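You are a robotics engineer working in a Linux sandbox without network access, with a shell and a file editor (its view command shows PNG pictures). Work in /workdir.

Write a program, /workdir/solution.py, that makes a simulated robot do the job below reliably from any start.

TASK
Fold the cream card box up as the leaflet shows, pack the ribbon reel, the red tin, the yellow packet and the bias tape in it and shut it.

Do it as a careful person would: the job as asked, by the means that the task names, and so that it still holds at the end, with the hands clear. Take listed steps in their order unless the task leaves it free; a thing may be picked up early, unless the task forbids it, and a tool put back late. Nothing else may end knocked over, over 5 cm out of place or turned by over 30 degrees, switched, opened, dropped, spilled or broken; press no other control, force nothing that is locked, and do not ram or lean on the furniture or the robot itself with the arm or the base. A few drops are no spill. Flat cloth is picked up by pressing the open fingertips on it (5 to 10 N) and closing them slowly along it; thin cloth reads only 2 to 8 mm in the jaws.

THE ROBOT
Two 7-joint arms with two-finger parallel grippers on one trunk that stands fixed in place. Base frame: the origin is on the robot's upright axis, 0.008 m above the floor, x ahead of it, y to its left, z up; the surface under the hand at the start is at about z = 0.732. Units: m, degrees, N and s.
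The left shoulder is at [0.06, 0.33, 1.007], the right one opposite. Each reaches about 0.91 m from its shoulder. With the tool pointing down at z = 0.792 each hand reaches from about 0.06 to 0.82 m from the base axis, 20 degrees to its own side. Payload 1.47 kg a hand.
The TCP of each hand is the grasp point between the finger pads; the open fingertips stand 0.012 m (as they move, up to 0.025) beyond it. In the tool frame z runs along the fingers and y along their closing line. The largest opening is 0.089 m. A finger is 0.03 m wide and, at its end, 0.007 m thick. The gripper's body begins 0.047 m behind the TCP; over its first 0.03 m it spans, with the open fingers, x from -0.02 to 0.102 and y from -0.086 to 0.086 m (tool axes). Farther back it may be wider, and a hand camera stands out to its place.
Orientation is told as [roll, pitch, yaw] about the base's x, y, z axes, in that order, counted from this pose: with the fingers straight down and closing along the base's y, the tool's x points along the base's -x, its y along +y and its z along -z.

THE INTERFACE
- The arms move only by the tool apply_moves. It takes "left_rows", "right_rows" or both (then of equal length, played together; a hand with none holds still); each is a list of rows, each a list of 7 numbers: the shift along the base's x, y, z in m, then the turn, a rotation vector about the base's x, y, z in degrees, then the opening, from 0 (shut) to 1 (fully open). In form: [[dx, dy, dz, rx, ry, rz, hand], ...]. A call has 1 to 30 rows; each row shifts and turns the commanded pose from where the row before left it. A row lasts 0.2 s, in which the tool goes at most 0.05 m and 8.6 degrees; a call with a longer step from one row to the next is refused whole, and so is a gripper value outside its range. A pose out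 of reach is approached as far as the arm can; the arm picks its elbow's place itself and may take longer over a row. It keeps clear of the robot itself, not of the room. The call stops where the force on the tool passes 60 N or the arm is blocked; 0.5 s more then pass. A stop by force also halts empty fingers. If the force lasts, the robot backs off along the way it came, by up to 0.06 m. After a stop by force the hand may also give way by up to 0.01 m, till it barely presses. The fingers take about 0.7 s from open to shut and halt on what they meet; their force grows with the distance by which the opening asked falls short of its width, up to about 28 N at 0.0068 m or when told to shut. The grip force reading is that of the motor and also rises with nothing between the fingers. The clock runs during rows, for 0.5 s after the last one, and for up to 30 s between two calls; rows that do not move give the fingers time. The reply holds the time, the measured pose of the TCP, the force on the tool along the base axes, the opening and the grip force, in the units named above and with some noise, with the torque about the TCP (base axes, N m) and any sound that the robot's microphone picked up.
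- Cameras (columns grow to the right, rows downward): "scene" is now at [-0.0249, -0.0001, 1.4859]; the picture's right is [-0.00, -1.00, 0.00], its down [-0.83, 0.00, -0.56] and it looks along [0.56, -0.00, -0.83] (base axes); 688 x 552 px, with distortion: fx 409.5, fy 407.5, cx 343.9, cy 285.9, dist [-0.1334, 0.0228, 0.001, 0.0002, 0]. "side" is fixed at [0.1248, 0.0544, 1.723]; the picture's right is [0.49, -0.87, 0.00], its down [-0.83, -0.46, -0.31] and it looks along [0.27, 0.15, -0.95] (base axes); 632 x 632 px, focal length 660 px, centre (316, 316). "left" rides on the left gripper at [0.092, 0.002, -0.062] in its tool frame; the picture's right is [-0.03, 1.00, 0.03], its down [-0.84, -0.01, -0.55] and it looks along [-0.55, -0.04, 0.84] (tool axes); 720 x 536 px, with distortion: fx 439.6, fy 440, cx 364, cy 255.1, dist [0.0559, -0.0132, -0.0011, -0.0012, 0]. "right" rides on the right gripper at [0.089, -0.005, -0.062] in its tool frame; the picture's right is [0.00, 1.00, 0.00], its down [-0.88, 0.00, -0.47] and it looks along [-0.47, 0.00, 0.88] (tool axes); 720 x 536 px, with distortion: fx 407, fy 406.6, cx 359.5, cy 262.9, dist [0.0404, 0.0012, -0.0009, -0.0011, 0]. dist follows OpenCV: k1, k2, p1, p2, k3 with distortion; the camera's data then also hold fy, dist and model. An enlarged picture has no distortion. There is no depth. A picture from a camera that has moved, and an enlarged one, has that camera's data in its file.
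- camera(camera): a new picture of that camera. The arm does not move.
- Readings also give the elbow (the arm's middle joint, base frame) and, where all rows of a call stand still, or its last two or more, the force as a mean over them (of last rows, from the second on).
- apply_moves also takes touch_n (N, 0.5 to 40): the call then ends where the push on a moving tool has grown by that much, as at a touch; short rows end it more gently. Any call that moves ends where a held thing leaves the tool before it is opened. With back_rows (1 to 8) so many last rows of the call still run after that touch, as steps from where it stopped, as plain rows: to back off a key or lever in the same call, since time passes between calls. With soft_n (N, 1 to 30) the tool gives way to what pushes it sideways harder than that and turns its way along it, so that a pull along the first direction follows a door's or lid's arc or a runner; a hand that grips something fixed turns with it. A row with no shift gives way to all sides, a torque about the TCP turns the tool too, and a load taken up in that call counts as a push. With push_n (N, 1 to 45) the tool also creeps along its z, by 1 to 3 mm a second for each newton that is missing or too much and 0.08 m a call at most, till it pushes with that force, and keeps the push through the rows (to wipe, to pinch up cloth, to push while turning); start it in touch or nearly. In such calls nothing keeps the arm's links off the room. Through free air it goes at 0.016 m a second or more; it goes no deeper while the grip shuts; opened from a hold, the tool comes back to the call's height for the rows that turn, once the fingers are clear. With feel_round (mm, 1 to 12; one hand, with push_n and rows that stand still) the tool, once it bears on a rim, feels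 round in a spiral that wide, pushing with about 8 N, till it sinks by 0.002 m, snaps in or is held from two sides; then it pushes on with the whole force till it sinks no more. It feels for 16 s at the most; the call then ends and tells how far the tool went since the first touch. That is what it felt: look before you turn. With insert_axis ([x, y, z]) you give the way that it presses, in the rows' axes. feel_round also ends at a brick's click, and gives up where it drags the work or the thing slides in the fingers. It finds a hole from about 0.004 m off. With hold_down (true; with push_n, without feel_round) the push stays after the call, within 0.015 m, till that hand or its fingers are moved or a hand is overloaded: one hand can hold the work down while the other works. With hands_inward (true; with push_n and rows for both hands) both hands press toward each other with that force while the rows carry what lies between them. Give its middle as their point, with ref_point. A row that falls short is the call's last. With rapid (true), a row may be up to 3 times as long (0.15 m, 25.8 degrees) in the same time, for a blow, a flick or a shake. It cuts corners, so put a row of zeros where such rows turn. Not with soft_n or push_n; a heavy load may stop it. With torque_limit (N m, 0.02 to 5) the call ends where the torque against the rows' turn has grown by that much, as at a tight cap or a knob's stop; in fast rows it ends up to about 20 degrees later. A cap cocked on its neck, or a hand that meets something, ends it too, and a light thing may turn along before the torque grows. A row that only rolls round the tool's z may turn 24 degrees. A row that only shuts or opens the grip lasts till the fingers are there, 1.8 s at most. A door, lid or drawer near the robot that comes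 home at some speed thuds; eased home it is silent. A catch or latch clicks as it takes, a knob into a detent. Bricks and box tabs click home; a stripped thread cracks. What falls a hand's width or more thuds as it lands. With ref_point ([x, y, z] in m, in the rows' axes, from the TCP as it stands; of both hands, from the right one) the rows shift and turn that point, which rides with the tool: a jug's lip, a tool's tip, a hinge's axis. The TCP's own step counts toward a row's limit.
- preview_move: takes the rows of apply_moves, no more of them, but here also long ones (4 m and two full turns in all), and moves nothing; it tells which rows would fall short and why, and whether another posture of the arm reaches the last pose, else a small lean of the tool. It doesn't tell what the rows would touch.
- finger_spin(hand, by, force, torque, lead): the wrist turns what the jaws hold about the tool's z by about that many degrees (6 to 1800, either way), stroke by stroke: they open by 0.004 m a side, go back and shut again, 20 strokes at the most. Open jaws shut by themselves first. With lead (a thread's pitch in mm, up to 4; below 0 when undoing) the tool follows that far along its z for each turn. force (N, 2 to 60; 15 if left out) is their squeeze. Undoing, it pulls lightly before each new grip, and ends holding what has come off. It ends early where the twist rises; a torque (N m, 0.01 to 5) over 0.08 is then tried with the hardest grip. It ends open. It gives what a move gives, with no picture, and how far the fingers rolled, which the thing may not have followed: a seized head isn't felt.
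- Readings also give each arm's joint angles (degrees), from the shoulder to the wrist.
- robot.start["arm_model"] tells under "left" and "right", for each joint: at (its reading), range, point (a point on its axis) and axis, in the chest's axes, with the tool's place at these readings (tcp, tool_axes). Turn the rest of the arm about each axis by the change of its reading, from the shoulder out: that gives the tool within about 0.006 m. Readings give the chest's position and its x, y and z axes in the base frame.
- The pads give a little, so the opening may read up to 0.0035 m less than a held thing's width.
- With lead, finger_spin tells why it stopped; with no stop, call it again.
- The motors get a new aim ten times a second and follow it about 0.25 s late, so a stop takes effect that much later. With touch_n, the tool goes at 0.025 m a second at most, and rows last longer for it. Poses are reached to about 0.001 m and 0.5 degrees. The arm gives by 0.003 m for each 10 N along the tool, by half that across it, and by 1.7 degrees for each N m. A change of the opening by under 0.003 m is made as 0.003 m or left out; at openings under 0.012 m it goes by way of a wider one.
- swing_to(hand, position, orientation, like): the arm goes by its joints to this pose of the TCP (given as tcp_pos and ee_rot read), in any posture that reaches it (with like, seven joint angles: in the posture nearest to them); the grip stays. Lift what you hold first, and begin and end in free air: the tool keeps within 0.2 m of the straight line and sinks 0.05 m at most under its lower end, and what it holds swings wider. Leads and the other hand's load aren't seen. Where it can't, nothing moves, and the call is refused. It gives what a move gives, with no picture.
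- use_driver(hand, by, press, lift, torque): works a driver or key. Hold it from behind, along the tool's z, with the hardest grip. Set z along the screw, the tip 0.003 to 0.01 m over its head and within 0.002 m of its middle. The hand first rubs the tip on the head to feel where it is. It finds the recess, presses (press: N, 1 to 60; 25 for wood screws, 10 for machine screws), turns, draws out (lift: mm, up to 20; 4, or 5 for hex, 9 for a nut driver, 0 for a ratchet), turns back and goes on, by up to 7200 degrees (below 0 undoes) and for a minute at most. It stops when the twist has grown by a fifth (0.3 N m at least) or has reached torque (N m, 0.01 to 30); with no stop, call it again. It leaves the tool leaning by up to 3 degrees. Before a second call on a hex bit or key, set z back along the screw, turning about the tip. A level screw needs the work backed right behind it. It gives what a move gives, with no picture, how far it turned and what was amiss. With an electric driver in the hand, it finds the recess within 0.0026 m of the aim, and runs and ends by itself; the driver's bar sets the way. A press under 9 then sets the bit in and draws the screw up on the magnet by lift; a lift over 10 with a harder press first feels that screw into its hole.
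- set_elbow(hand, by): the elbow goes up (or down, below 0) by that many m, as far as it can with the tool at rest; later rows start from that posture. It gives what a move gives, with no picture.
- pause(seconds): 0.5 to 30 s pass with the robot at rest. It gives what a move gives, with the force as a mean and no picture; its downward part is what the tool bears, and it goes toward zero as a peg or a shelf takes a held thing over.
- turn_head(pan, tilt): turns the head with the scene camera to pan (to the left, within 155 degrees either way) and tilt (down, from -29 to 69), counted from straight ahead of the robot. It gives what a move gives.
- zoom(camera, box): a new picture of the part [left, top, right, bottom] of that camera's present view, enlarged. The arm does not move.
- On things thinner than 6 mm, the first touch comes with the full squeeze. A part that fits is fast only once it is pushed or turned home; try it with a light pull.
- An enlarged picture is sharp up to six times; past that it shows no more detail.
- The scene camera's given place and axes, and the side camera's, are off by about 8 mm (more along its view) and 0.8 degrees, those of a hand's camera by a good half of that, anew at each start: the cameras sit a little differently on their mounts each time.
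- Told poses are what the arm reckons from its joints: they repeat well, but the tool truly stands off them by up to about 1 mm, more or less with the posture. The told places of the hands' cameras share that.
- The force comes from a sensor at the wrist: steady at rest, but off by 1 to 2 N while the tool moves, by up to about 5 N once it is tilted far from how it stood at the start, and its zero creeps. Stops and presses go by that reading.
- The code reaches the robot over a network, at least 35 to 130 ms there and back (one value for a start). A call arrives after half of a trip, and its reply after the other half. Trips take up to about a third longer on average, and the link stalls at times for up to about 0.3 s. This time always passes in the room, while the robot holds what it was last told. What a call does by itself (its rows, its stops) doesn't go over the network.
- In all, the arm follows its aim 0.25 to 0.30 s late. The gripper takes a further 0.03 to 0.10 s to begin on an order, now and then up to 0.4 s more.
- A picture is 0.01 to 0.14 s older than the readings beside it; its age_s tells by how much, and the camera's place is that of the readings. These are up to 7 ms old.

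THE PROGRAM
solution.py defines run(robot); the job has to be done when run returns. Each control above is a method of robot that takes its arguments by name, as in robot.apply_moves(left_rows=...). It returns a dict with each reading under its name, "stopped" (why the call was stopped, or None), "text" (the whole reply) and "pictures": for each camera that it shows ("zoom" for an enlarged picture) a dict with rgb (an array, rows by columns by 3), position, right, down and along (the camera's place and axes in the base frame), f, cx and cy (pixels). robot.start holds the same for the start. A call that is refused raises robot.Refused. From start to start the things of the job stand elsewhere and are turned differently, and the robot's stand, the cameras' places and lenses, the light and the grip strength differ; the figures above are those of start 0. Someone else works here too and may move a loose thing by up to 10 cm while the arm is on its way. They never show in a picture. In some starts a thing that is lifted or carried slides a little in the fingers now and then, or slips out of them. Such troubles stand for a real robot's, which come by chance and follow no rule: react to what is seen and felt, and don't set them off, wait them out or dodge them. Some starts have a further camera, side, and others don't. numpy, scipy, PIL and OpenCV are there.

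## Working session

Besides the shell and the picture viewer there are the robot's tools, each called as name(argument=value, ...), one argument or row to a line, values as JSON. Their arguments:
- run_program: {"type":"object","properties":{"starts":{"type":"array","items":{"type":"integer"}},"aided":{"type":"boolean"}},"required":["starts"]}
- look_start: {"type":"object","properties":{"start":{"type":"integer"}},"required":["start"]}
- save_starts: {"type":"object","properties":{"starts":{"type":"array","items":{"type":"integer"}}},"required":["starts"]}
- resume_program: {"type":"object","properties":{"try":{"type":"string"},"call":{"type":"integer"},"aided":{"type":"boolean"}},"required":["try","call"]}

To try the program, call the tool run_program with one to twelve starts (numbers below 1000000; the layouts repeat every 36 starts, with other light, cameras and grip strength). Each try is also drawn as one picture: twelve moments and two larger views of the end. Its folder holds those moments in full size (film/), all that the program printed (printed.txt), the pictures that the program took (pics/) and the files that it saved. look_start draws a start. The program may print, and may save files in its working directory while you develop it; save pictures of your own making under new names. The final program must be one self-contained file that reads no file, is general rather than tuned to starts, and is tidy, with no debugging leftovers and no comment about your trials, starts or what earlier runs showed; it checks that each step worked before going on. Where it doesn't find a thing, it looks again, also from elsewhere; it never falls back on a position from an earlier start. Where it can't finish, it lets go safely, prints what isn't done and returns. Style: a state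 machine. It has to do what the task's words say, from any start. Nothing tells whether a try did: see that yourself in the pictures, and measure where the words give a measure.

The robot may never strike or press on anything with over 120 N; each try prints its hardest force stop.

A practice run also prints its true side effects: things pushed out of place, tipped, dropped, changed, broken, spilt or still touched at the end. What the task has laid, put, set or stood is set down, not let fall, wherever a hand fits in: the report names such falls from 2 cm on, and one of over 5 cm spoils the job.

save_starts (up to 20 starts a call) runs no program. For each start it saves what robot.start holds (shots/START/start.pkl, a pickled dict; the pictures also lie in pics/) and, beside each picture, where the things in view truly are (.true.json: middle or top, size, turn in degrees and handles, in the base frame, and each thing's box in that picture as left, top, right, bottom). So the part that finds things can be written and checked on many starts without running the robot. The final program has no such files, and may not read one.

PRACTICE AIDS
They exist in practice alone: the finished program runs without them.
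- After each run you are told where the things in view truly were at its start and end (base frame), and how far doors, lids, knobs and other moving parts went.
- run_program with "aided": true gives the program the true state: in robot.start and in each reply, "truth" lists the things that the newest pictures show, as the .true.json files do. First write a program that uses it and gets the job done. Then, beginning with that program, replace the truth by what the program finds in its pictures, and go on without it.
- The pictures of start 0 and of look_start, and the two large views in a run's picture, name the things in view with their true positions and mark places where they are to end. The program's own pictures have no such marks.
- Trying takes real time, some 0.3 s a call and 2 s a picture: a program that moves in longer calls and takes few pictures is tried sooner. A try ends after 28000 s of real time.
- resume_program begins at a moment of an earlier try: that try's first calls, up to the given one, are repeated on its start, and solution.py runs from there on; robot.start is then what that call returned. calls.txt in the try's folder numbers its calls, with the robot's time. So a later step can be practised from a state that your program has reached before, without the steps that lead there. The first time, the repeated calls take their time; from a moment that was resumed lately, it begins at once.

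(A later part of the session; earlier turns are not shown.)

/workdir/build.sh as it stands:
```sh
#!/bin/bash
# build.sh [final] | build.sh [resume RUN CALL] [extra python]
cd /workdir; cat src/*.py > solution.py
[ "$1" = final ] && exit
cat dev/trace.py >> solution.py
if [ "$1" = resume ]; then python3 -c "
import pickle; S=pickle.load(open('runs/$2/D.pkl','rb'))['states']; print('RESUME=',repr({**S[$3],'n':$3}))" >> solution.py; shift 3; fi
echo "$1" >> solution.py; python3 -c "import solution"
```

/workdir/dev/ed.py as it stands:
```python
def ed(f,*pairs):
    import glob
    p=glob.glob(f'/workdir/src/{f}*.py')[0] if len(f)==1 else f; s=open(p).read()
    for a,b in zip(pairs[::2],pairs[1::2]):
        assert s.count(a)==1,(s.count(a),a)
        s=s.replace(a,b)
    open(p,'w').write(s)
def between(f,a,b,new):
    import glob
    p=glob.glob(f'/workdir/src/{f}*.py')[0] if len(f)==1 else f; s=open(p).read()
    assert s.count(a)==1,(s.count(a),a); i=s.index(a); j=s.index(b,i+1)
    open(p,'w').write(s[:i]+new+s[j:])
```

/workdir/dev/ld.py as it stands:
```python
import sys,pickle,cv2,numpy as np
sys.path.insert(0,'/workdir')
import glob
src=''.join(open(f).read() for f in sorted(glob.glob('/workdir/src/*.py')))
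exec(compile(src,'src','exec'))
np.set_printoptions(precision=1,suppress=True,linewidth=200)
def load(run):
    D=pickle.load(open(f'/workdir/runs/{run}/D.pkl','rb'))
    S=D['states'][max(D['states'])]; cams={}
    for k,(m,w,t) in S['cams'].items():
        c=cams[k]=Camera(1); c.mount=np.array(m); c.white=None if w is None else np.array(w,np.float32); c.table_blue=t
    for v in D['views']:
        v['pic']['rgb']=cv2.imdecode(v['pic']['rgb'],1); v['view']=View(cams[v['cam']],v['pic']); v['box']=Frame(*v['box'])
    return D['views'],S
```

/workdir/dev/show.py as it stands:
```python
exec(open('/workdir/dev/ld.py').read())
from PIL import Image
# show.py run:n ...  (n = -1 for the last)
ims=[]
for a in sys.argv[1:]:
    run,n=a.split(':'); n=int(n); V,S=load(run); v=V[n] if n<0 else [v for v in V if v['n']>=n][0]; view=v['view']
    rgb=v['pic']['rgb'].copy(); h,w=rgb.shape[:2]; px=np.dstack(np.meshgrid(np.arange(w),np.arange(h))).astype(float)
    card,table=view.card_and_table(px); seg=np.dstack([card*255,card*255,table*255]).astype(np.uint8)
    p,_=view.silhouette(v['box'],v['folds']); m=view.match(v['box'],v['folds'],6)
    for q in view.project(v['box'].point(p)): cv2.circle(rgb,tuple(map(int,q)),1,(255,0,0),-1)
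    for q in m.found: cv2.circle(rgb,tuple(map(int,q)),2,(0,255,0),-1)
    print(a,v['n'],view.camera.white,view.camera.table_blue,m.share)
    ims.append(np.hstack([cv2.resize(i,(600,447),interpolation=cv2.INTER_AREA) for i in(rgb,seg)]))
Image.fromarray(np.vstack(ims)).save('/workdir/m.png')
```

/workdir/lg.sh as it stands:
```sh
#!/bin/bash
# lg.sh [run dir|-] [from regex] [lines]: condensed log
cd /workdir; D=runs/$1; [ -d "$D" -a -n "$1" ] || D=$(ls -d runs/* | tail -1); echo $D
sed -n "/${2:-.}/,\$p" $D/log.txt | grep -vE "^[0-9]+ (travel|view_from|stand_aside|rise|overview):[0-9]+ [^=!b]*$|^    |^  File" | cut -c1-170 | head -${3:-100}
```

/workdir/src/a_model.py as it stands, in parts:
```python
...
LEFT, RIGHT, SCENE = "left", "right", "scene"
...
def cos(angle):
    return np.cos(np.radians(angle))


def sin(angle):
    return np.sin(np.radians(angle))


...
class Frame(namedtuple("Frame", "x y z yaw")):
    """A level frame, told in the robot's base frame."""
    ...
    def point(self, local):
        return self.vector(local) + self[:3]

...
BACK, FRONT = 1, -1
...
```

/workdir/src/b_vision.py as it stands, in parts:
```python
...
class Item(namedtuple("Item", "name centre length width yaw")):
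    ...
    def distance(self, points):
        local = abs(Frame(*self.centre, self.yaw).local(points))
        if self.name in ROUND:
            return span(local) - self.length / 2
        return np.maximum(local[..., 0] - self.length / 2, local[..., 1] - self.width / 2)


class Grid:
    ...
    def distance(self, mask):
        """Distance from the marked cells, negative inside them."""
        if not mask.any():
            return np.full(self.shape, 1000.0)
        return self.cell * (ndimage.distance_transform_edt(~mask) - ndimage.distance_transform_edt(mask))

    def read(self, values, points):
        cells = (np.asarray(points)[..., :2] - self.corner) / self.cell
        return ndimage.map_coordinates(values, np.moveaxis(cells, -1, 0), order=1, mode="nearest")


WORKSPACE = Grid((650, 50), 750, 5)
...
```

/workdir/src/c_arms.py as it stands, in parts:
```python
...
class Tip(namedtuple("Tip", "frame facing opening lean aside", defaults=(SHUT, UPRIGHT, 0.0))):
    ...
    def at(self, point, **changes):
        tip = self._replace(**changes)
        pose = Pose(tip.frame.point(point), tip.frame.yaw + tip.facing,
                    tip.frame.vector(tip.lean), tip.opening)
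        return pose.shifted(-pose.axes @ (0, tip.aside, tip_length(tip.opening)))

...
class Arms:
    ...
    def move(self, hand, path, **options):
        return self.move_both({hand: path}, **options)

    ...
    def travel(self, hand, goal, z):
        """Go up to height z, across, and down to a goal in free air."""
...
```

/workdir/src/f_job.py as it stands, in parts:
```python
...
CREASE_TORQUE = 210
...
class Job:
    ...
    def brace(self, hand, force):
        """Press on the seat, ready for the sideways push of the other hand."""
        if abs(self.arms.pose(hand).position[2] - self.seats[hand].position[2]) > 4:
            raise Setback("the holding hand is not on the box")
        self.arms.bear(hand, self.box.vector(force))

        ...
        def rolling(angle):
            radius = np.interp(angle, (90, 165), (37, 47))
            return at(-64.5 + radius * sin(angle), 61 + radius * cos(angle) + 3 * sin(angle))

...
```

```bash
cd /workdir && for s in 10 7 16 15 27 14 33; do ./lg.sh 064_start$s '== inner_wall' 40 | sed '/== place_tray\|Setback/,$d' | grep -vE "travel|==|1219|1221|unload" | cut -c1-135; done
```

```text
runs/064_start10
158 inner_wall:1222  r(31.4,-31.2,96.1) w89.2 F(-1.5,0.6,3.6) F=88 I=53
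159 bear:576  l(-1.3,43.0,7.1) w0.0 F(-1.4,-2.7,38.3)
160 bear:576  l(-1.3,43.0,7.1) w0.0 F(-0.9,-5.9,37.5)
161 inner_wall:1224  r(29.1,-44.8,49.7) w87.1 F(-2.6,12.8,8.8) Sr=89 EFr=89 EFl=89 F=81 T=14 I=112
162 inner_wall:1226  r(31.0,-56.2,46.5) w85.8 F(-4.2,18.3,12.3)
163 inner_wall:1227  r(28.3,-56.5,21.2) w89.2 F(5.7,22.1,23.8) F=90 T=38 I=129 box(-0.8,-1.5,-0.0,0.0)
164 inner_wall:1227  r(28.2,-56.6,21.2) w89.6 F(5.7,22.0,23.5)
165 inner_wall:1226  r(27.9,-63.3,30.3) w88.9 F(-1.0,19.1,-9.7) T=39 box(-3.2,-5.3,-2.0,0.0)
166 inner_wall:1227  r(27.3,-63.1,25.6) w90.3 F(-1.2,15.5,32.6) Sl=90 T=70 I=101
167 inner_wall:1226  r(33.0,-75.9,34.6) w88.9 F(-0.4,11.1,-1.7) F=85 T=46 I=94 box(-4.6,-37.4,-3.0,0.0) !!stopped in row 21 (right hand
168 take_stop:631 pause l(-1.6,38.0,7.6) w0.0 F(-0.5,-0.7,2.6) r(33.2,-74.7,34.6) w88.9 F(-0.5,0.7,0.6) I=90 box(-4.7,-38.3,-3.0,0.0)
169 take_stop:639  l(-1.8,39.8,7.1) w0.0 F(1.2,-13.6,34.9)
170 inner_wall:1226  r(33.2,-78.8,33.3) w88.9 F(-1.5,7.4,-1.6) T=34 I=110 B=2 box(-4.7,-38.3,-3.0,2.0)
171 inner_wall:1227  r(24.6,-79.5,8.9) w86.1 F(-8.8,4.9,16.9) F=87 T=40 I=108 B=-0 box(-3.6,-37.5,-2.0,0.0)
172 inner_wall:1231  r(33.2,-55.6,93.8) w88.9 F(-0.2,-0.3,0.3) Sr=88 Sl=88 F=52 T=38 I=74 box(-4.5,-36.4,-2.0,0.0)
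runs/064_start7
133 inner_wall:1222  r(31.8,-30.4,95.4) w89.2 F(-1.4,-0.3,2.5) EFr=90 F=88 I=52
134 bear:576  l(-0.9,44.9,7.4) w0.0 F(-0.7,-5.0,38.5)
135 inner_wall:1224  r(29.1,-43.0,46.8) w88.0 F(-3.0,16.2,7.0) Sl=90 EFl=89 F=84 T=14 I=118
136 inner_wall:1226  r(31.4,-58.9,40.3) w89.2 F(0.1,0.8,1.1) F=90 T=25 I=130 box(0.3,-7.0,0.8,0.0) !!stopped in row 9 (left hand): the 
137 take_stop:631 pause l(-1.0,44.8,7.9) w0.0 F(-1.4,0.3,3.3) r(31.5,-59.0,40.3) w89.2 F(-0.0,0.4,1.1)
runs/064_start16
161 inner_wall:1222  r(33.4,-30.5,95.7) w89.1 F(-0.5,0.8,2.8) F=88 I=56
162 bear:576  l(-0.7,45.6,7.6) w0.0 F(-0.4,-4.7,38.4)
163 inner_wall:1224  r(31.2,-41.2,49.3) w88.3 F(1.7,16.7,5.4) Sr=89 Sl=89 EFl=89 F=84 T=13 I=119
164 inner_wall:1226  r(34.4,-62.8,39.7) w89.6 F(0.5,15.4,1.6) F=91 T=42 I=129 box(-0.2,-1.9,-0.2,0.0)
165 inner_wall:1227  r(33.8,-64.1,31.9) w90.5 F(-3.0,7.6,40.3) T=70 I=106
166 inner_wall:1226  r(34.3,-67.9,33.6) w89.1 F(0.5,1.4,1.2) T=66 I=111 box(-0.2,-4.9,-0.2,0.0) !!stopped in row 16 (right hand): the h
167 take_stop:631 pause l(-0.7,45.0,8.3) w0.0 F(-1.5,0.6,3.8) r(34.3,-67.2,33.9) w88.8 F(0.4,1.3,1.3) T=64
168 take_stop:639  l(-0.7,45.1,7.7) w0.0 F(-2.0,-2.7,41.5)
169 inner_wall:1226  r(34.5,-71.8,33.7) w88.3 F(3.1,11.6,-4.5) I=117 box(-0.2,-5.9,-0.2,0.0)
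170 inner_wall:1227  r(34.6,-71.7,29.7) w89.6 F(-0.1,6.7,36.2) T=88 I=92 !!heard: click, click
171 inner_wall:1231  r(33.0,-55.8,94.7) w88.8 F(-0.1,0.1,-0.1)
runs/064_start15
153 inner_wall:1222  r(30.7,-33.3,95.4) w88.9 F(-1.8,2.5,3.6) F=88 I=48
154 bear:576  l(-1.4,42.4,8.0) w0.0 F(-1.8,-5.5,40.3)
155 bear:576  l(-1.6,42.5,8.0) w0.0 F(1.4,-6.6,36.9)
156 inner_wall:1224  r(28.7,-46.1,48.8) w88.4 F(1.2,17.1,5.0) Sr=90 Sl=90 EFr=89 EFl=89 F=86 T=16 I=119
157 inner_wall:1226  r(30.4,-67.4,38.7) w89.2 F(-2.6,11.6,3.8) F=91 T=54 I=123 box(0.7,-2.5,0.4,0.0)
158 inner_wall:1227  r(31.5,-67.7,30.4) w90.0 F(-3.7,8.0,34.4) T=87 I=93 !!heard: click, click
159 inner_wall:1231  r(32.2,-68.1,31.6) w88.9 F(0.7,1.6,1.5) box(2.0,-4.3,0.4,0.0) !!stopped in row 7 (right hand): the held thing left
160 take_stop:631 pause l(-1.8,41.1,8.6) w0.0 F(-2.0,0.6,3.9) r(31.9,-68.0,31.5) w88.9 F(1.0,0.4,2.4) box(1.9,-3.3,0.4,0.0)
161 take_stop:639  l(-1.7,41.8,8.0) w0.0 F(-1.8,-8.3,42.6)
162 inner_wall:1231  r(31.8,-56.6,95.3) w88.4 F(-0.4,1.6,0.7) box(1.7,-2.3,0.4,0.0)
runs/064_start27
155 inner_wall:1222  r(31.7,-30.5,95.9) w89.2 F(-0.6,1.1,2.4) EFr=92
156 bear:576  l(-1.0,43.7,7.2) w0.0 F(0.6,-5.0,38.1) F=89
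157 inner_wall:1224  r(29.1,-45.5,49.5) w88.1 F(1.2,15.7,4.7) Sr=89 Sl=90 EFr=89 EFl=89 F=85 T=12 I=122
158 inner_wall:1226  r(30.9,-62.9,40.7) w89.2 F(-2.5,13.5,4.0) F=91 T=46 I=127 box(0.4,-1.8,-0.3,0.0)
159 inner_wall:1227  r(33.1,-64.2,32.3) w89.5 F(-0.5,10.8,33.8) T=70 I=108
160 inner_wall:1226  r(32.8,-67.6,34.4) w88.8 F(0.3,15.1,-7.2) T=63 I=116
161 inner_wall:1227  r(32.2,-67.1,30.6) w89.5 F(-5.3,9.7,32.1) T=87 I=93 !!heard: click, click
162 inner_wall:1231  r(33.3,-56.7,96.7) w88.8 F(-0.1,0.3,-0.4)
runs/064_start14
188 inner_wall:1222  r(31.7,-30.7,94.5) w89.1 F(0.4,1.0,2.5) F=88
189 bear:576  l(-1.7,44.5,7.4) w0.0 F(-0.9,-3.4,39.4) I=52
190 bear:576  l(-1.6,44.5,7.4) w0.0 F(-1.0,-6.9,37.8)
191 inner_wall:1224  r(29.4,-42.0,46.7) w87.9 F(-2.8,19.2,9.0) EFr=89 EFl=89 F=85 T=13 I=120
192 inner_wall:1226  r(32.2,-66.6,38.9) w89.7 F(0.5,11.3,2.3) F=91 T=56 I=123 box(-1.1,-2.4,-0.0,0.0)
193 inner_wall:1227  r(31.4,-66.4,29.9) w89.7 F(-1.3,7.4,34.9) T=89 I=91 !!heard: click, click
194 inner_wall:1231  r(32.5,-56.4,94.5) w88.8 F(0.9,0.0,-0.7) T=87 box(-1.0,-1.4,-0.0,0.0)
runs/064_start33
176 inner_wall:1222  r(31.8,-31.1,95.5) w89.3 F(-0.8,-0.1,3.9) EFl=92 F=88
177 bear:576  l(-0.5,44.3,7.2) w0.0 F(-0.4,-4.7,37.3)
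178 inner_wall:1224  r(32.3,-56.7,42.9) w89.3 F(1.7,1.8,2.3) Sr=90 Sl=89 EFr=90 EFl=90 T=57 I=106
179 inner_wall:1226  r(32.8,-66.5,39.5) w89.6 F(-0.9,8.1,3.9) F=90 T=62 I=117
180 inner_wall:1227  r(31.6,-66.3,29.9) w89.6 F(-3.6,5.9,33.0) T=88 I=92 !!heard: click, click
181 inner_wall:1231  r(33.0,-56.4,95.4) w88.8 F(0.1,-1.4,0.7)
```

```bash
cd /workdir && python3 - <<'E'
exec(open('/workdir/dev/ed.py').read())
between('f','        def rolling(angle):','        for push in (10, 14, 18):','''        def rolling(edge, rim, inner, lever):
            """The fingertip's back or front edge on the inner wall, with the creases at these angles."""
            slope, force = rim + inner, CREASE_TORQUE / (lever + 5)
            return at(-81.5 + 6.7 * sin(rim) + lever * sin(slope) - 1.5 * cos(slope) - 15 * edge,
                      56.6 + 6.7 * cos(rim) + lever * cos(slope) + 1.5 * sin(slope),
                      -force * cos(slope - 15), force * sin(slope - 15))

        clicks = self.arms.clicks
        self.travel(RIGHT, at(-205, 45))
        self.arms.move(RIGHT, [at(-98 - 97 * cos(a), 3 + 97 * sin(a)) for a in range(40, 71, 10)] + [at(-98, 84)]
                       + [rolling(BACK, rim, 48, 16) for rim in (15, 25, 35)], pace=10)
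        self.arms.move(RIGHT, [rolling(BACK, 42, 48, 16)]
                       + [rolling(FRONT, *step) for step in np.linspace((44, 48, 14), (75, 55, 28), 6)]
                       + [rolling(FRONT, *step) for step in np.linspace((75, 60, 31), (70, 92, 44), 6)], pace=4)
        self.brace(LEFT, (0, -7, 38))
''')
E
for s in 10 7 27 14; do grep "== inner_wall" runs/064_start$s/log.txt | head -1; done; ./build.sh resume 064_start10 153 "MAX_ROWS=3;STOP='place_tray';ONCE()"
```

```text
== inner_wall call 153 t 326.4
== inner_wall call 128 t 279.1
== inner_wall call 150 t 339.1
== inner_wall call 183 t 373.0
```

```bash
cd /workdir && cat > lg2.sh <<'E'
#!/bin/bash
# lg2.sh: very condensed log of the last run
cd /workdir; ./lg.sh "${1:--}" "${2:-.}" ${3:-100} | sed -E 's/^([0-9]+) [a-z_]+:[0-9]+ +/\1 /; s/ w8[0-9]\.[0-9]| w9[0-9]\.[0-9]//; s/\.[0-9]([,)])/\1/g' | cut -c1-120
E
chmod +x lg2.sh
```

```text
(no output)
```

resume_program(
  try="064_start10",
  call=153,
  aided=true,
)

```text
start 10: the program ran to its end; ended at 428 s after 82 calls; force stops 0; side effects: notions box is still touched; notions box inner is still touched; picture: runs/065_start10/film.png
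truly, at the start (base frame, m): cream card box middle [0.545, 0.136, 0.747], turned 18.0 degrees; ribbon reel middle [0.525, -0.153, 0.756], turned -79.0 degrees; cream card box inside top [0.545, 0.137, 0.748], turned 18.0 degrees; red tin middle [0.72, -0.007, 0.754], turned 127.0 degrees; yellow packet middle [0.461, -0.083, 0.754], turned 128.0 degrees; bias tape middle [0.592, -0.175, 0.755], turned -145.0 degrees; cream card box left side middle [0.438, 0.1, 0.747], turned to -0.0 degrees (shut 90.0, open 0.0); cream card box left back ear middle [0.404, 0.202, 0.747], turned to 0.0 degrees (shut 90.0, open 0.0); cream card box left front ear middle [0.472, -0.002, 0.747], turned to -0.0 degrees (shut 90.0, open 0.0); cream card box inner wall middle [0.598, -0.023, 0.747], turned to -0.0 degrees (shut 90.0, open 0.0); cream card box back wall middle [0.511, 0.238, 0.747], turned to -0.0 degrees (shut 90.0, open 0.0); cream card box wall top middle [0.589, 0.005, 0.747], turned to -0.0 degrees (shut 90.0, open 0.0); cream card box left lid wing middle [0.381, 0.307, 0.747], turned to 0.0 degrees (shut 90.0, open 0.0); cream card box front wall middle [0.58, 0.033, 0.747], turned to -0.0 degrees (shut 90.0, open 0.0); cream card box lid middle [0.479, 0.336, 0.747], turned to 0.0 degrees (shut 90.0, open 0.0); cream card box right side middle [0.653, 0.171, 0.747], turned to -0.0 degrees (shut 90.0, open 0.0)
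truly, at the end (base frame, m): cream card box middle [0.528, 0.089, 0.747], turned 5.0 degrees; ribbon reel middle [0.525, -0.153, 0.756], turned -79.0 degrees; cream card box inside top [0.528, 0.09, 0.748], turned 5.0 degrees; red tin middle [0.681, -0.135, 0.754], turned 127.0 degrees; yellow packet middle [0.45, -0.174, 0.754], turned 111.0 degrees; bias tape middle [0.592, -0.175, 0.755], turned -145.0 degrees; cream card box inner wall middle [0.533, 0.027, 0.779], turned to 63.3 degrees (shut 90.0, open 0.0); cream card box back wall middle [0.519, 0.197, 0.747], turned to 0.0 degrees (shut 90.0, open 0.0); cream card box right front ear middle [0.592, 0.015, 0.773], turned to 89.5 degrees (shut 90.0, open 0.0); cream card box wall top middle [0.535, 0.009, 0.8], turned to 85.5 degrees (shut 90.0, open 0.0); cream card box front wall middle [0.535, 0.006, 0.773], turned to 87.9 degrees (shut 90.0, open 0.0); cream card box right back ear middle [0.579, 0.171, 0.773], turned to 91.7 degrees (shut 90.0, open 0.0); cream card box left back ear middle [0.464, 0.161, 0.773], turned to 90.9 degrees (shut 90.0, open 0.0); cream card box right side middle [0.614, 0.096, 0.773], turned to 89.7 degrees (shut 90.0, open 0.0); cream card box left front ear middle [0.477, 0.006, 0.773], turned to 89.5 degrees (shut 90.0, open 0.0); cream card box left side middle [0.442, 0.081, 0.773], turned to 89.7 degrees (shut 90.0, open 0.0)
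truly, parts that move: cream card box left side turns from 90 (shut) to 0 (open) degrees: -0 at the start, -0 to 148 on the way, 89.7 at the end; cream card box left back ear turns from 90 (shut) to 0 (open) degrees: 0 at the start, -32.8 to 172 on the way, 90.9 at the end; cream card box left front ear turns from 90 (shut) to 0 (open) degrees: -0 at the start, -32.9 to 172 on the way, 89.5 at the end; cream card box inner wall turns from 90 (shut) to 0 (open) degrees: -0 at the start, -0 to 74.2 on the way, 63.3 at the end; cream card box back wall turns from 90 (shut) to 0 (open) degrees: -0 at the start, -0 to -0 on the way, 0 at the end; cream card box wall top turns from 90 (shut) to 0 (open) degrees: -0 at the start, -0 to 97 on the way, 85.5 at the end; cream card box left lid wing turns from 90 (shut) to 0 (open) degrees: 0 at the start, 0 to 0 on the way, 0 at the end; cream card box front wall turns from 90 (shut) to 0 (open) degrees: -0 at the start, -0 to 90.6 on the way, 87.9 at the end
```

```bash
cd /workdir && ./lg2.sh
```

```text
runs/065_start10
== inner_wall call 153 t 326.4
154 r(-1,-137,119) F(-0,-0,-0) Sr=87 Sl=88 EFr=92 EFl=92 EBr=92 EBl=91 F=22 T=3 I=20
161 r(32,-187,86) F(-0,-3,2) T=6 I=28
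162 r(32,-166,102) F(-0,-1,0) F=37 T=8 I=31
163 r(32,-144,115) F(-0,-1,0) F=50
164 r(32,-121,115) F(-0,-1,2) F=56 T=13 I=42
165 r(31,-96,104) F(-1,-1,2) F=74
166 r(29,-81,91) F(-0,-1,4) F=90 I=39
167 r(29,-80,87) F(-1,-0,5) I=43
168 r(30,-76,81) F(-1,-4,4) T=24 I=48
169 r(30,-63,81) F(0,-2,3) T=32
170 r(31,-52,79) F(-0,-2,3) T=36 I=51
171 r(30,-47,72) F(-1,-2,4) T=44
172 r(31,-46,66) F(-2,-1,5) T=51
173 r(32,-45,57) F(-0,0,5) T=68
174 r(32,-47,49) F(-0,0,4) T=83
175 r(32,-49,44) F(-0,1,4) Sr=90 EFr=90 EFl=90 F=88 T=94
176 r(32,-50,43) F(1,3,3) I=52
177 l(-1,42,7) w0.0 F(-1,-2,38) Sl=90
178 l(-1,42,7) w0.0 F(-1,-2,38) T=95
179 l(-1,42,7) w0.0 F(-0,-7,37)
180 r(33,-55,41) F(1,3,2) I=60
181 r(33,-57,41) F(3,8,2) T=97 I=63
182 r(33,-57,41) F(2,13,3)
183 r(33,-57,42) F(1,16,3)
184 r(33,-58,41) F(1,16,3) box(-0,-1,-0,0)
185 r(33,-58,41) F(1,15,3)
186 r(33,-58,41) F(1,15,3)
187 r(31,-58,37) F(0,15,6)
188 r(30,-57,34) F(-0,16,8) I=64
189 r(29,-57,31) F(-3,15,13)
190 r(29,-57,30) F(-3,15,19)
191 r(29,-57,30) F(-3,15,26)
192 r(30,-57,30) F(-5,13,33)
193 r(30,-57,29) F(-4,13,39)
194 r(30,-57,29) F(-4,13,40)
195 r(30,-57,29) F(-4,13,40)
196 r(30,-57,29) F(-4,13,39)
197 r(30,-57,29) F(-4,13,39)
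198 r(30,-57,29) F(-4,14,31)
199 r(30,-57,29) F(-2,15,24)
200 r(30,-57,30) F(0,17,16)
201 r(30,-57,30) F(3,19,7) box(-0,-2,-0,0)
202 r(31,-58,34) F(2,18,5) T=95
203 r(33,-59,39) F(4,18,2)
204 r(33,-59,40) F(3,18,2)
205 r(33,-59,40) F(3,17,2) I=66 box(-1,-2,-0,0)
206 r(33,-59,40) F(3,17,2) box(-2,-3,-0,0)
207 r(33,-59,40) F(3,17,2)
208 r(32,-59,37) F(0,17,6)
209 r(30,-59,34) F(-1,17,9)
210 r(29,-59,31) F(-2,17,13) T=94
211 r(29,-59,30) F(-3,17,21)
212 r(30,-59,30) F(-5,16,27)
213 r(30,-59,29) F(-3,15,34)
214 r(30,-59,29) F(-5,14,38)
215 r(30,-59,29) F(-5,14,38)
216 r(30,-59,29) F(-5,14,38)
217 r(30,-59,29) F(-5,14,38)
218 r(30,-59,29) F(-3,15,31)
219 r(30,-59,30) F(-2,16,23)
220 r(31,-59,30) F(-0,18,15)
221 r(31,-59,31) F(1,19,8) I=68
222 r(32,-59,34) F(2,20,4)
223 r(33,-60,39) F(4,19,1) box(-2,-4,-0,0)
224 r(33,-61,39) F(4,19,2)
225 r(33,-61,39) F(4,19,2) T=92 I=70
226 r(33,-61,39) F(3,18,2) box(-2,-4,-1,0)
227 r(33,-62,39) F(3,18,2) T=90 I=72
228 r(32,-61,36) F(0,17,6)
229 r(30,-61,32) F(-1,18,8)
230 r(30,-61,31) F(-3,17,15) I=74
231 r(30,-61,31) F(-4,16,22)
232 r(30,-61,30) F(-4,16,30)
233 r(30,-61,30) F(-4,16,35)
234 r(32,-62,28) F(-0,0,1) T=88 I=67 box(-2,-16,-1,0) !!stopped in row 3 (right hand): the arm was blocked; the commande
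235 pause l(-0,38,7) w0.0 F(-0,-0,3) r(32,-61,29) F(0,1,1) T=86 I=63 box(-2,-19,-1,0)
Setback in rolling the inner wall into its slots: the move was stopped: stopped in row 3 (right hand): the arm was block
Traceback (most recent call last):
RuntimeError: no retry
END Sr=90 Sl=90 EFr=90 EFl=90 EBr=92 EBl=91 F=88 T=86 I=63 B=0
```

```bash
cd /workdir && python3 - <<'E'
exec(open('/workdir/dev/ed.py').read())
between('f','        self.arms.move(RIGHT, [rolling(BACK, 42, 48, 16)]','        self.brace(LEFT, (0, -7, 38))','''        self.arms.move(RIGHT, [rolling(BACK, 42, 48, 16), rolling(FRONT, 44, 48, 14)]
                       + [rolling(FRONT, *step) for step in np.linspace((46, 54, 38), (52, 114, 42), 7)], pace=4)
''')
E
./build.sh resume 064_start10 153 "MAX_ROWS=4;STOP='place_tray';ONCE()"
```

```text
(no output)
```

resume_program(
  try="064_start10",
  call=153,
  aided=true,
)

```text
start 10: the program ran to its end; ended at 394 s after 47 calls; force stops 0; side effects: none; picture: runs/066_start10/film.png
truly, at the start (base frame, m): cream card box middle [0.545, 0.136, 0.747], turned 18.0 degrees; ribbon reel middle [0.525, -0.153, 0.756], turned -79.0 degrees; cream card box inside top [0.545, 0.137, 0.748], turned 18.0 degrees; red tin middle [0.72, -0.007, 0.754], turned 127.0 degrees; yellow packet middle [0.461, -0.083, 0.754], turned 128.0 degrees; bias tape middle [0.592, -0.175, 0.755], turned -145.0 degrees; cream card box left side middle [0.438, 0.1, 0.747], turned to -0.0 degrees (shut 90.0, open 0.0); cream card box left back ear middle [0.404, 0.202, 0.747], turned to 0.0 degrees (shut 90.0, open 0.0); cream card box left front ear middle [0.472, -0.002, 0.747], turned to -0.0 degrees (shut 90.0, open 0.0); cream card box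 inner wall middle [0.598, -0.023, 0.747], turned to -0.0 degrees (shut 90.0, open 0.0); cream card box back wall middle [0.511, 0.238, 0.747], turned to -0.0 degrees (shut 90.0, open 0.0); cream card box wall top middle [0.589, 0.005, 0.747], turned to -0.0 degrees (shut 90.0, open 0.0); cream card box left lid wing middle [0.381, 0.307, 0.747], turned to 0.0 degrees (shut 90.0, open 0.0); cream card box front wall middle [0.58, 0.033, 0.747], turned to -0.0 degrees (shut 90.0, open 0.0); cream card box lid middle [0.479, 0.336, 0.747], turned to 0.0 degrees (shut 90.0, open 0.0); cream card box right side middle [0.653, 0.171, 0.747], turned to -0.0 degrees (shut 90.0, open 0.0)
truly, at the end (base frame, m): cream card box middle [0.528, 0.109, 0.747], turned 6.0 degrees; ribbon reel middle [0.525, -0.153, 0.756], turned -79.0 degrees; cream card box inside top [0.527, 0.11, 0.748], turned 6.0 degrees; red tin middle [0.681, -0.135, 0.754], turned 127.0 degrees; yellow packet middle [0.45, -0.174, 0.754], turned 111.0 degrees; bias tape middle [0.592, -0.175, 0.755], turned -145.0 degrees; cream card box wall top middle [0.536, 0.031, 0.8], turned to 87.3 degrees (shut 90.0, open 0.0); cream card box inner wall middle [0.536, 0.034, 0.774], turned to 91.9 degrees (shut 90.0, open 0.0); cream card box right front ear middle [0.593, 0.037, 0.774], turned to 89.6 degrees (shut 90.0, open 0.0); cream card box front wall middle [0.536, 0.027, 0.773], turned to 89.5 degrees (shut 90.0, open 0.0); cream card box right side middle [0.614, 0.118, 0.773], turned to 89.1 degrees (shut 90.0, open 0.0); cream card box left front ear middle [0.479, 0.025, 0.774], turned to 89.6 degrees (shut 90.0, open 0.0); cream card box left side middle [0.441, 0.099, 0.773], turned to 89.1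 degrees (shut 90.0, open 0.0); cream card box lid middle [0.505, 0.319, 0.747], turned to -0.0 degrees (shut 90.0, open 0.0); cream card box right back ear middle [0.577, 0.192, 0.774], turned to 91.8 degrees (shut 90.0, open 0.0); cream card box left back ear middle [0.462, 0.18, 0.774], turned to 91.0 degrees (shut 90.0, open 0.0)
truly, parts that move: cream card box left side turns from 90 (shut) to 0 (open) degrees: -0 at the start, -0 to 89.1 on the way, 89.1 at the end; cream card box left back ear turns from 90 (shut) to 0 (open) degrees: 0 at the start, 0 to 91 on the way, 91 at the end; cream card box left front ear turns from 90 (shut) to 0 (open) degrees: -0 at the start, -0 to 91.7 on the way, 89.6 at the end; cream card box inner wall turns from 90 (shut) to 0 (open) degrees: -0 at the start, -0 to 122.1 on the way, 91.9 at the end; cream card box back wall turns from 90 (shut) to 0 (open) degrees: -0 at the start, -0 to -0 on the way, 0 at the end; cream card box wall top turns from 90 (shut) to 0 (open) degrees: -0 at the start, -0 to 88.3 on the way, 87.3 at the end; cream card box left lid wing turns from 90 (shut) to 0 (open) degrees: 0 at the start, 0 to 0 on the way, 0 at the end; cream card box front wall turns from 90 (shut) to 0 (open) degrees: -0 at the start, -0 to 90.6 on the way, 89.5 at the end
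```

```bash
cd /workdir && ./lg2.sh - . 50
```

```text
runs/066_start10
== inner_wall call 153 t 326.4
154 r(1,-143,119) F(-0,0,0) Sr=87 Sl=88 EFr=92 EFl=92 EBr=92 EBl=91 F=22 T=3 I=20
160 r(32,-178,91) F(0,-2,1) F=27 T=8 I=31
161 r(31,-153,112) F(-0,-1,0) F=46 I=29
162 r(31,-120,114) F(-1,-1,2) F=56 T=14 I=43
163 r(30,-89,99) F(-1,-1,3) F=80
164 r(29,-80,87) F(-1,-1,5) F=90
165 r(30,-72,81) F(0,-3,3) T=28 I=47
166 r(29,-54,80) F(0,-1,2) T=35 I=48
167 r(30,-39,79) F(-0,-1,3) T=38
168 r(30,-30,72) F(-1,-0,3) T=44 I=52
169 r(30,-36,59) F(-1,1,3) F=87 T=54 I=65
170 r(31,-47,47) F(-0,3,2) EFr=89 EFl=89 I=92
171 r(32,-55,43) F(0,3,1) F=89 I=108
172 l(-1,42,6) w0.0 F(-1,-4,38) box(-0,-1,-0,0)
173 l(-1,42,6) w0.0 F(-0,-6,37) box(-0,-0,-0,0)
174 r(32,-63,41) F(-0,3,2) I=120
175 r(32,-65,39) F(-1,7,2) F=91 T=56 I=122
176 r(31,-66,38) F(-0,7,2) T=59
177 r(31,-66,38) F(-0,7,2) I=120 box(-0,-1,-0,0)
178 r(31,-66,38) F(-0,7,2)
179 r(31,-66,33) F(-1,8,5)
180 r(31,-66,32) F(-1,8,11) T=60
181 r(31,-66,30) F(-0,8,19) T=69 I=111
182 r(32,-66,29) F(-1,-0,4) T=74 I=105 !!stopped in row 3 (right hand): the held thing left the tool; the commanded pose
183 pause l(-0,42,7) w0.0 F(-1,-0,3) r(32,-65,29) F(-1,-0,4)
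184 l(-0,42,7) w0.0 F(1,-5,30)
185 l(-0,42,7) w0.0 F(2,-6,37)
186 r(32,-66,28) F(1,8,33) T=82 I=97 !!heard: click, click
187 r(32,-66,28) F(-0,6,39) Sr=89 T=87 I=93
188 r(32,-66,28) F(-0,6,39)
189 r(32,-66,28) F(-0,6,38)
190 r(32,-66,28) F(3,4,14) T=88
191 r(31,-66,33) F(-0,1,-0)
192 r(31,-62,49) F(-0,-0,0) box(-0,-0,-0,0)
193 r(31,-60,66) F(-0,-0,0)
194 r(31,-57,85) F(-0,-0,0)
195 r(31,-56,93) F(-0,-0,0)
196 l(-0,43,7) w0.0 F(-0,-3,9)
197 l(-0,44,7) w0.0 F(-1,-2,5) box(-0,0,-0,0)
The box is folded, packed and shut.
END Sr=89 Sl=89 EFr=90 EFl=90 EBr=92 EBl=91 F=90 T=87 I=92 B=0 L=-0
```

```bash
cd /workdir; grep -hE "front_wall:" runs/064_start*/log.txt | awk 'NR%2==1' | cut -c1-110; ./lg2.sh 064_start14 '== sides' 60 | sed '/Setback/q'; ./lg2.sh 064_start15 '== shut' 16;  ./lg2.sh 064_start33 '== shut' 22; grep -h "measure_fold" runs/064_start15/log.txt | tail -2; grep -B3 -m1 Setback runs/064_start27/log.txt;  grep -B2 -m1 lid_gap runs/064_start27/log.txt; grep -B5 -m1 Setback runs/064_start16/log.txt
```

```text
152 front_wall:1194  r(-1.1,-56.1,93.8) w88.9 F(0.4,-1.9,1.6) F=53 T=14 I=43
182 front_wall:1194  r(0.3,-55.8,91.9) w88.8 F(0.7,-2.0,1.2) F=59 T=12 I=38
147 front_wall:1194  r(0.4,-54.6,92.1) w88.9 F(-0.7,-1.5,1.7) F=63 T=12 I=31
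155 front_wall:1194  r(0.4,-55.5,92.5) w88.8 F(-1.1,-1.7,2.1) F=59 T=10 I=38
149 front_wall:1194  r(-0.4,-54.5,92.9) w88.8 F(-0.8,-1.7,1.8) F=60 T=10 I=38 box(0.2,-0.8,-0.3,0.0)
136 front_wall:1194  r(-0.5,-54.8,92.6) w88.9 F(-0.2,-0.9,2.5) F=60 T=11 I=37
171 front_wall:1197  r(0.4,-135.9,60.2) w88.8 F(0.2,-0.7,-0.5) F=28 T=6 I=15
128 front_wall:1197  r(0.0,-136.6,59.8) w88.5 F(-0.5,-0.1,0.1) F=27 T=2 I=18
runs/064_start14
== sides call 58 t 106.6
59 r(-0,-199,130) w0.0 F(0,0,0) box(-1,0,-0,0)
  # sight_box 357,51,744,5.4 n243 share 0.92 doubt 0.5 err(-1,0,-0)
64 r(-1,-30,8) w0.0 F(-2,-3,18) box(-0,0,-0,0)
65 r(-1,-30,8) w0.0 F(-0,-1,35)
  # sight_box 357,52,744,5.4 n213 share 0.81 doubt 0.4 err(-0,0,-0)
70 r(-1,-30,8) w0.0 F(-4,-0,35)
71 l(93,39,1) F(12,0,2) box(-1,0,-0,0)
72 l(93,39,1) F(12,2,4)
73 l(75,39,38) F(12,3,6) Sr=46 box(-2,0,0,0)
74 l(100,38,18) F(0,0,0) Sr=18
75 l(40,37,45) F(3,-1,-0) Sr=90
76 l(7,37,26) F(8,1,17) Sr=146 EFr=-24 EBr=-24
77 pause l(5,37,24) F(5,-0,11) r(-2,-30,8) w0.0 F(-6,-1,36) Sr=153 EFr=-52 EBr=-52
78 l(60,39,42) F(-0,-0,0) Sr=90 EFr=-25 EBr=-25
  # sight_box 355,51,744,6.5 n186 share 0.70 doubt 0.5 err(-0,0,-0)
  # measure_fold 89 (1.80/0.05)
81 l(-101,38,117) F(0,-0,0) box(-0,0,-0,0)
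83 r(-1,-30,8) w0.0 F(3,-1,36)
84 r(-1,-30,8) w0.0 F(6,-0,36)
85 l(-98,38,0) F(-23,0,4)
86 l(-98,38,0) F(-19,-0,2)
87 l(-76,39,36) F(-0,-0,0)
88 l(-101,38,19) F(0,-0,0)
89 r(-1,-30,8) w0.0 F(7,-1,40)
90 l(-98,38,0) F(-25,-1,0)
91 l(-98,38,0) F(-21,-0,2)
92 l(-76,39,36) F(-0,-0,0)
93 l(-101,38,19) F(0,0,0)
94 r(-2,-30,8) w0.0 F(9,0,43)
95 l(-87,36,4) F(-4,0,4) box(-0,-0,-0,0)
96 l(-85,36,4) F(-2,1,4)
97 l(-67,37,41) F(-0,-0,0)
98 l(-101,38,19) F(-0,0,0)
Setback in folding up the sides: the pad slips off the card's edge.
runs/064_start15
== shut call 292 t 636.0
293 r(-0,-129,178) F(-0,0,-0) box(3,-1,-0,0)
  # sight_box 525,-4,730,10.0 n140 share 0.59 doubt 2.0 err(3,-2,0)
295 r(0,-66,111) w0.0 F(-0,-0,-0) box(3,-2,0,0)
297 r(-0,-65,64) w0.0 F(-0,1,10) box(3,-3,1,0)
298 r(-1,-65,60) w0.0 F(1,0,13) T=86 box(3,-5,0,0)
299 r(-1,-64,59) w0.0 F(-0,0,20) I=93
302 l(0,289,134) F(-0,1,-0) L=15 Fl=62 box(3,-6,0,2)
303 l(1,90,196) F(0,0,2) L=18 Fl=70 box(2,-6,1,0)
304 l(2,14,148) F(-1,3,9) I=91 L=24 Fl=102 box(3,-12,0,0)
305 l(6,31,131) F(-2,6,20) L=71 box(7,-30,0,0)
306 l(4,62,96) F(-2,4,16) L=90 Fl=126 box(6,-30,0,0)
Setback in shutting the lid: the lid is caught on a wall.
307 r(0,-66,64) w0.0 F(-0,-0,-0) B=16 Wl=91 box(7,-30,0,0)
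308 l(0,83,209) F(-0,0,-0) L=49 Wl=89 Fl=72 box(4,-21,0,0)
309 r(-0,-86,200) w0.0 F(-0,-0,-0)
runs/064_start33
== shut call 312 t 635.8
313 r(-0,-130,177) F(-0,-0,0) box(0,-1,0,0)
  # sight_box 496,-35,732,-5.0 n100 share 0.51 doubt 2.3 err(-0,-1,-0)
317 r(-0,-66,65) w0.0 F(-2,-0,12)
318 r(-0,-66,65) w0.0 F(0,-0,20)
321 l(-0,291,133) F(0,0,1) L=15 Fl=61
322 l(0,92,195) F(0,-0,2) L=21 Fl=67
323 l(0,14,144) F(0,0,5) L=35 Fl=44
324 l(0,31,119) F(0,0,4) B=90
325 l(0,64,86) F(1,0,1) L=49
326 r(-0,-67,65) w0.0 F(-1,-0,5)
327 r(-0,-150,72) w0.0 F(-1,0,1) box(-0,-2,-0,0)
328 l(1,52,62) F(0,-0,2) L=67 box(0,-5,-0,0)
329 r(-0,-134,68) w0.0 F(-0,-0,0)
330 r(0,-84,55) w0.0 F(0,-8,0) EBr=90 EBl=90 L=65 Fl=82 box(1,10,-1,0)
331 l(5,53,63) F(-3,6,18) L=72 Fl=88 box(3,11,-1,0)
332 r(0,-165,69) w0.0 F(-0,-0,0) L=83 Fl=48 box(0,-3,-1,0)
333 l(1,252,249) F(-0,-0,0) L=43 box(-0,-3,-1,0)
336 r(-0,-49,53) w0.0 F(-0,-0,0) B=49
337 r(-0,-50,130) w0.0 F(-0,-0,0)
341 zoom
  # sight_box 496,-40,732,-6.8 n90 share 0.34 doubt 2.0 err(-1,1,0)
  # measure_fold 90 (2.34/0.05)
  # measure_fold 88 (2.27/0.06)
246 travel:658  r(-0.3,-59.4,177.9) w88.8 F(-0.3,0.1,-0.5)
247 view_from:810 camera
  # sight_box 502.4,-8.1,745.9,4.9 n82 share 0.29 doubt 3.8 err(-2.6,-1.7,0.1)
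Setback in packing the items: the box is not where it was.
343 close_up:799 zoom
  # sight_box 499.5,-2.0,745.9,3.4 n117 share 0.43 doubt 2.2 err(2.3,-4.1,0.6)
  # lid_gap inf
264 travel:662  r(146.5,-234.5,68.9) w74.8 F(-0.0,0.6,0.0)
265 pick:1345 camera
  # items  reel(147,-234|51x51 e1) tin(23,-159|44x44 e1) packet(137,-146|57x38 e2)
266 pick:1350  r(146.8,-234.8,33.8) w74.8 F(-0.0,0.6,0.0)
267 pick:1351  r(147.2,-234.9,18.0) w74.8 F(-0.2,0.7,0.7) !touch
Setback in packing the items: the fingers met something beside the ribbon reel.
```

```bash
cd /workdir && python3 dev/show.py 064_start15:294 064_start27:247 064_start27:343; python3 - <<'E'
exec(open('/workdir/dev/ld.py').read())
V,S=load('064_start14'); room=WORKSPACE.distance(cv2.imdecode(np.frombuffer(S['room'],np.uint8),0)==0)
print(WORKSPACE.read(room,Frame(355,51,744,6.5).point([(-140,38,0),(-143,38,0),(-150,38,0)])))
E
```

```text
064_start15:294 294 [239.5 249.4 245.1] 0.3406493067741394 0.5991735537190083
064_start27:247 247 [244.9 221.8 195.3] 0.28658327460289 0.31899641577060933
064_start27:343 343 [260.9 262.9 242.4] 0.19203627109527588 0.17408906882591094
[ -1.8  -6.4 -13.3]
```

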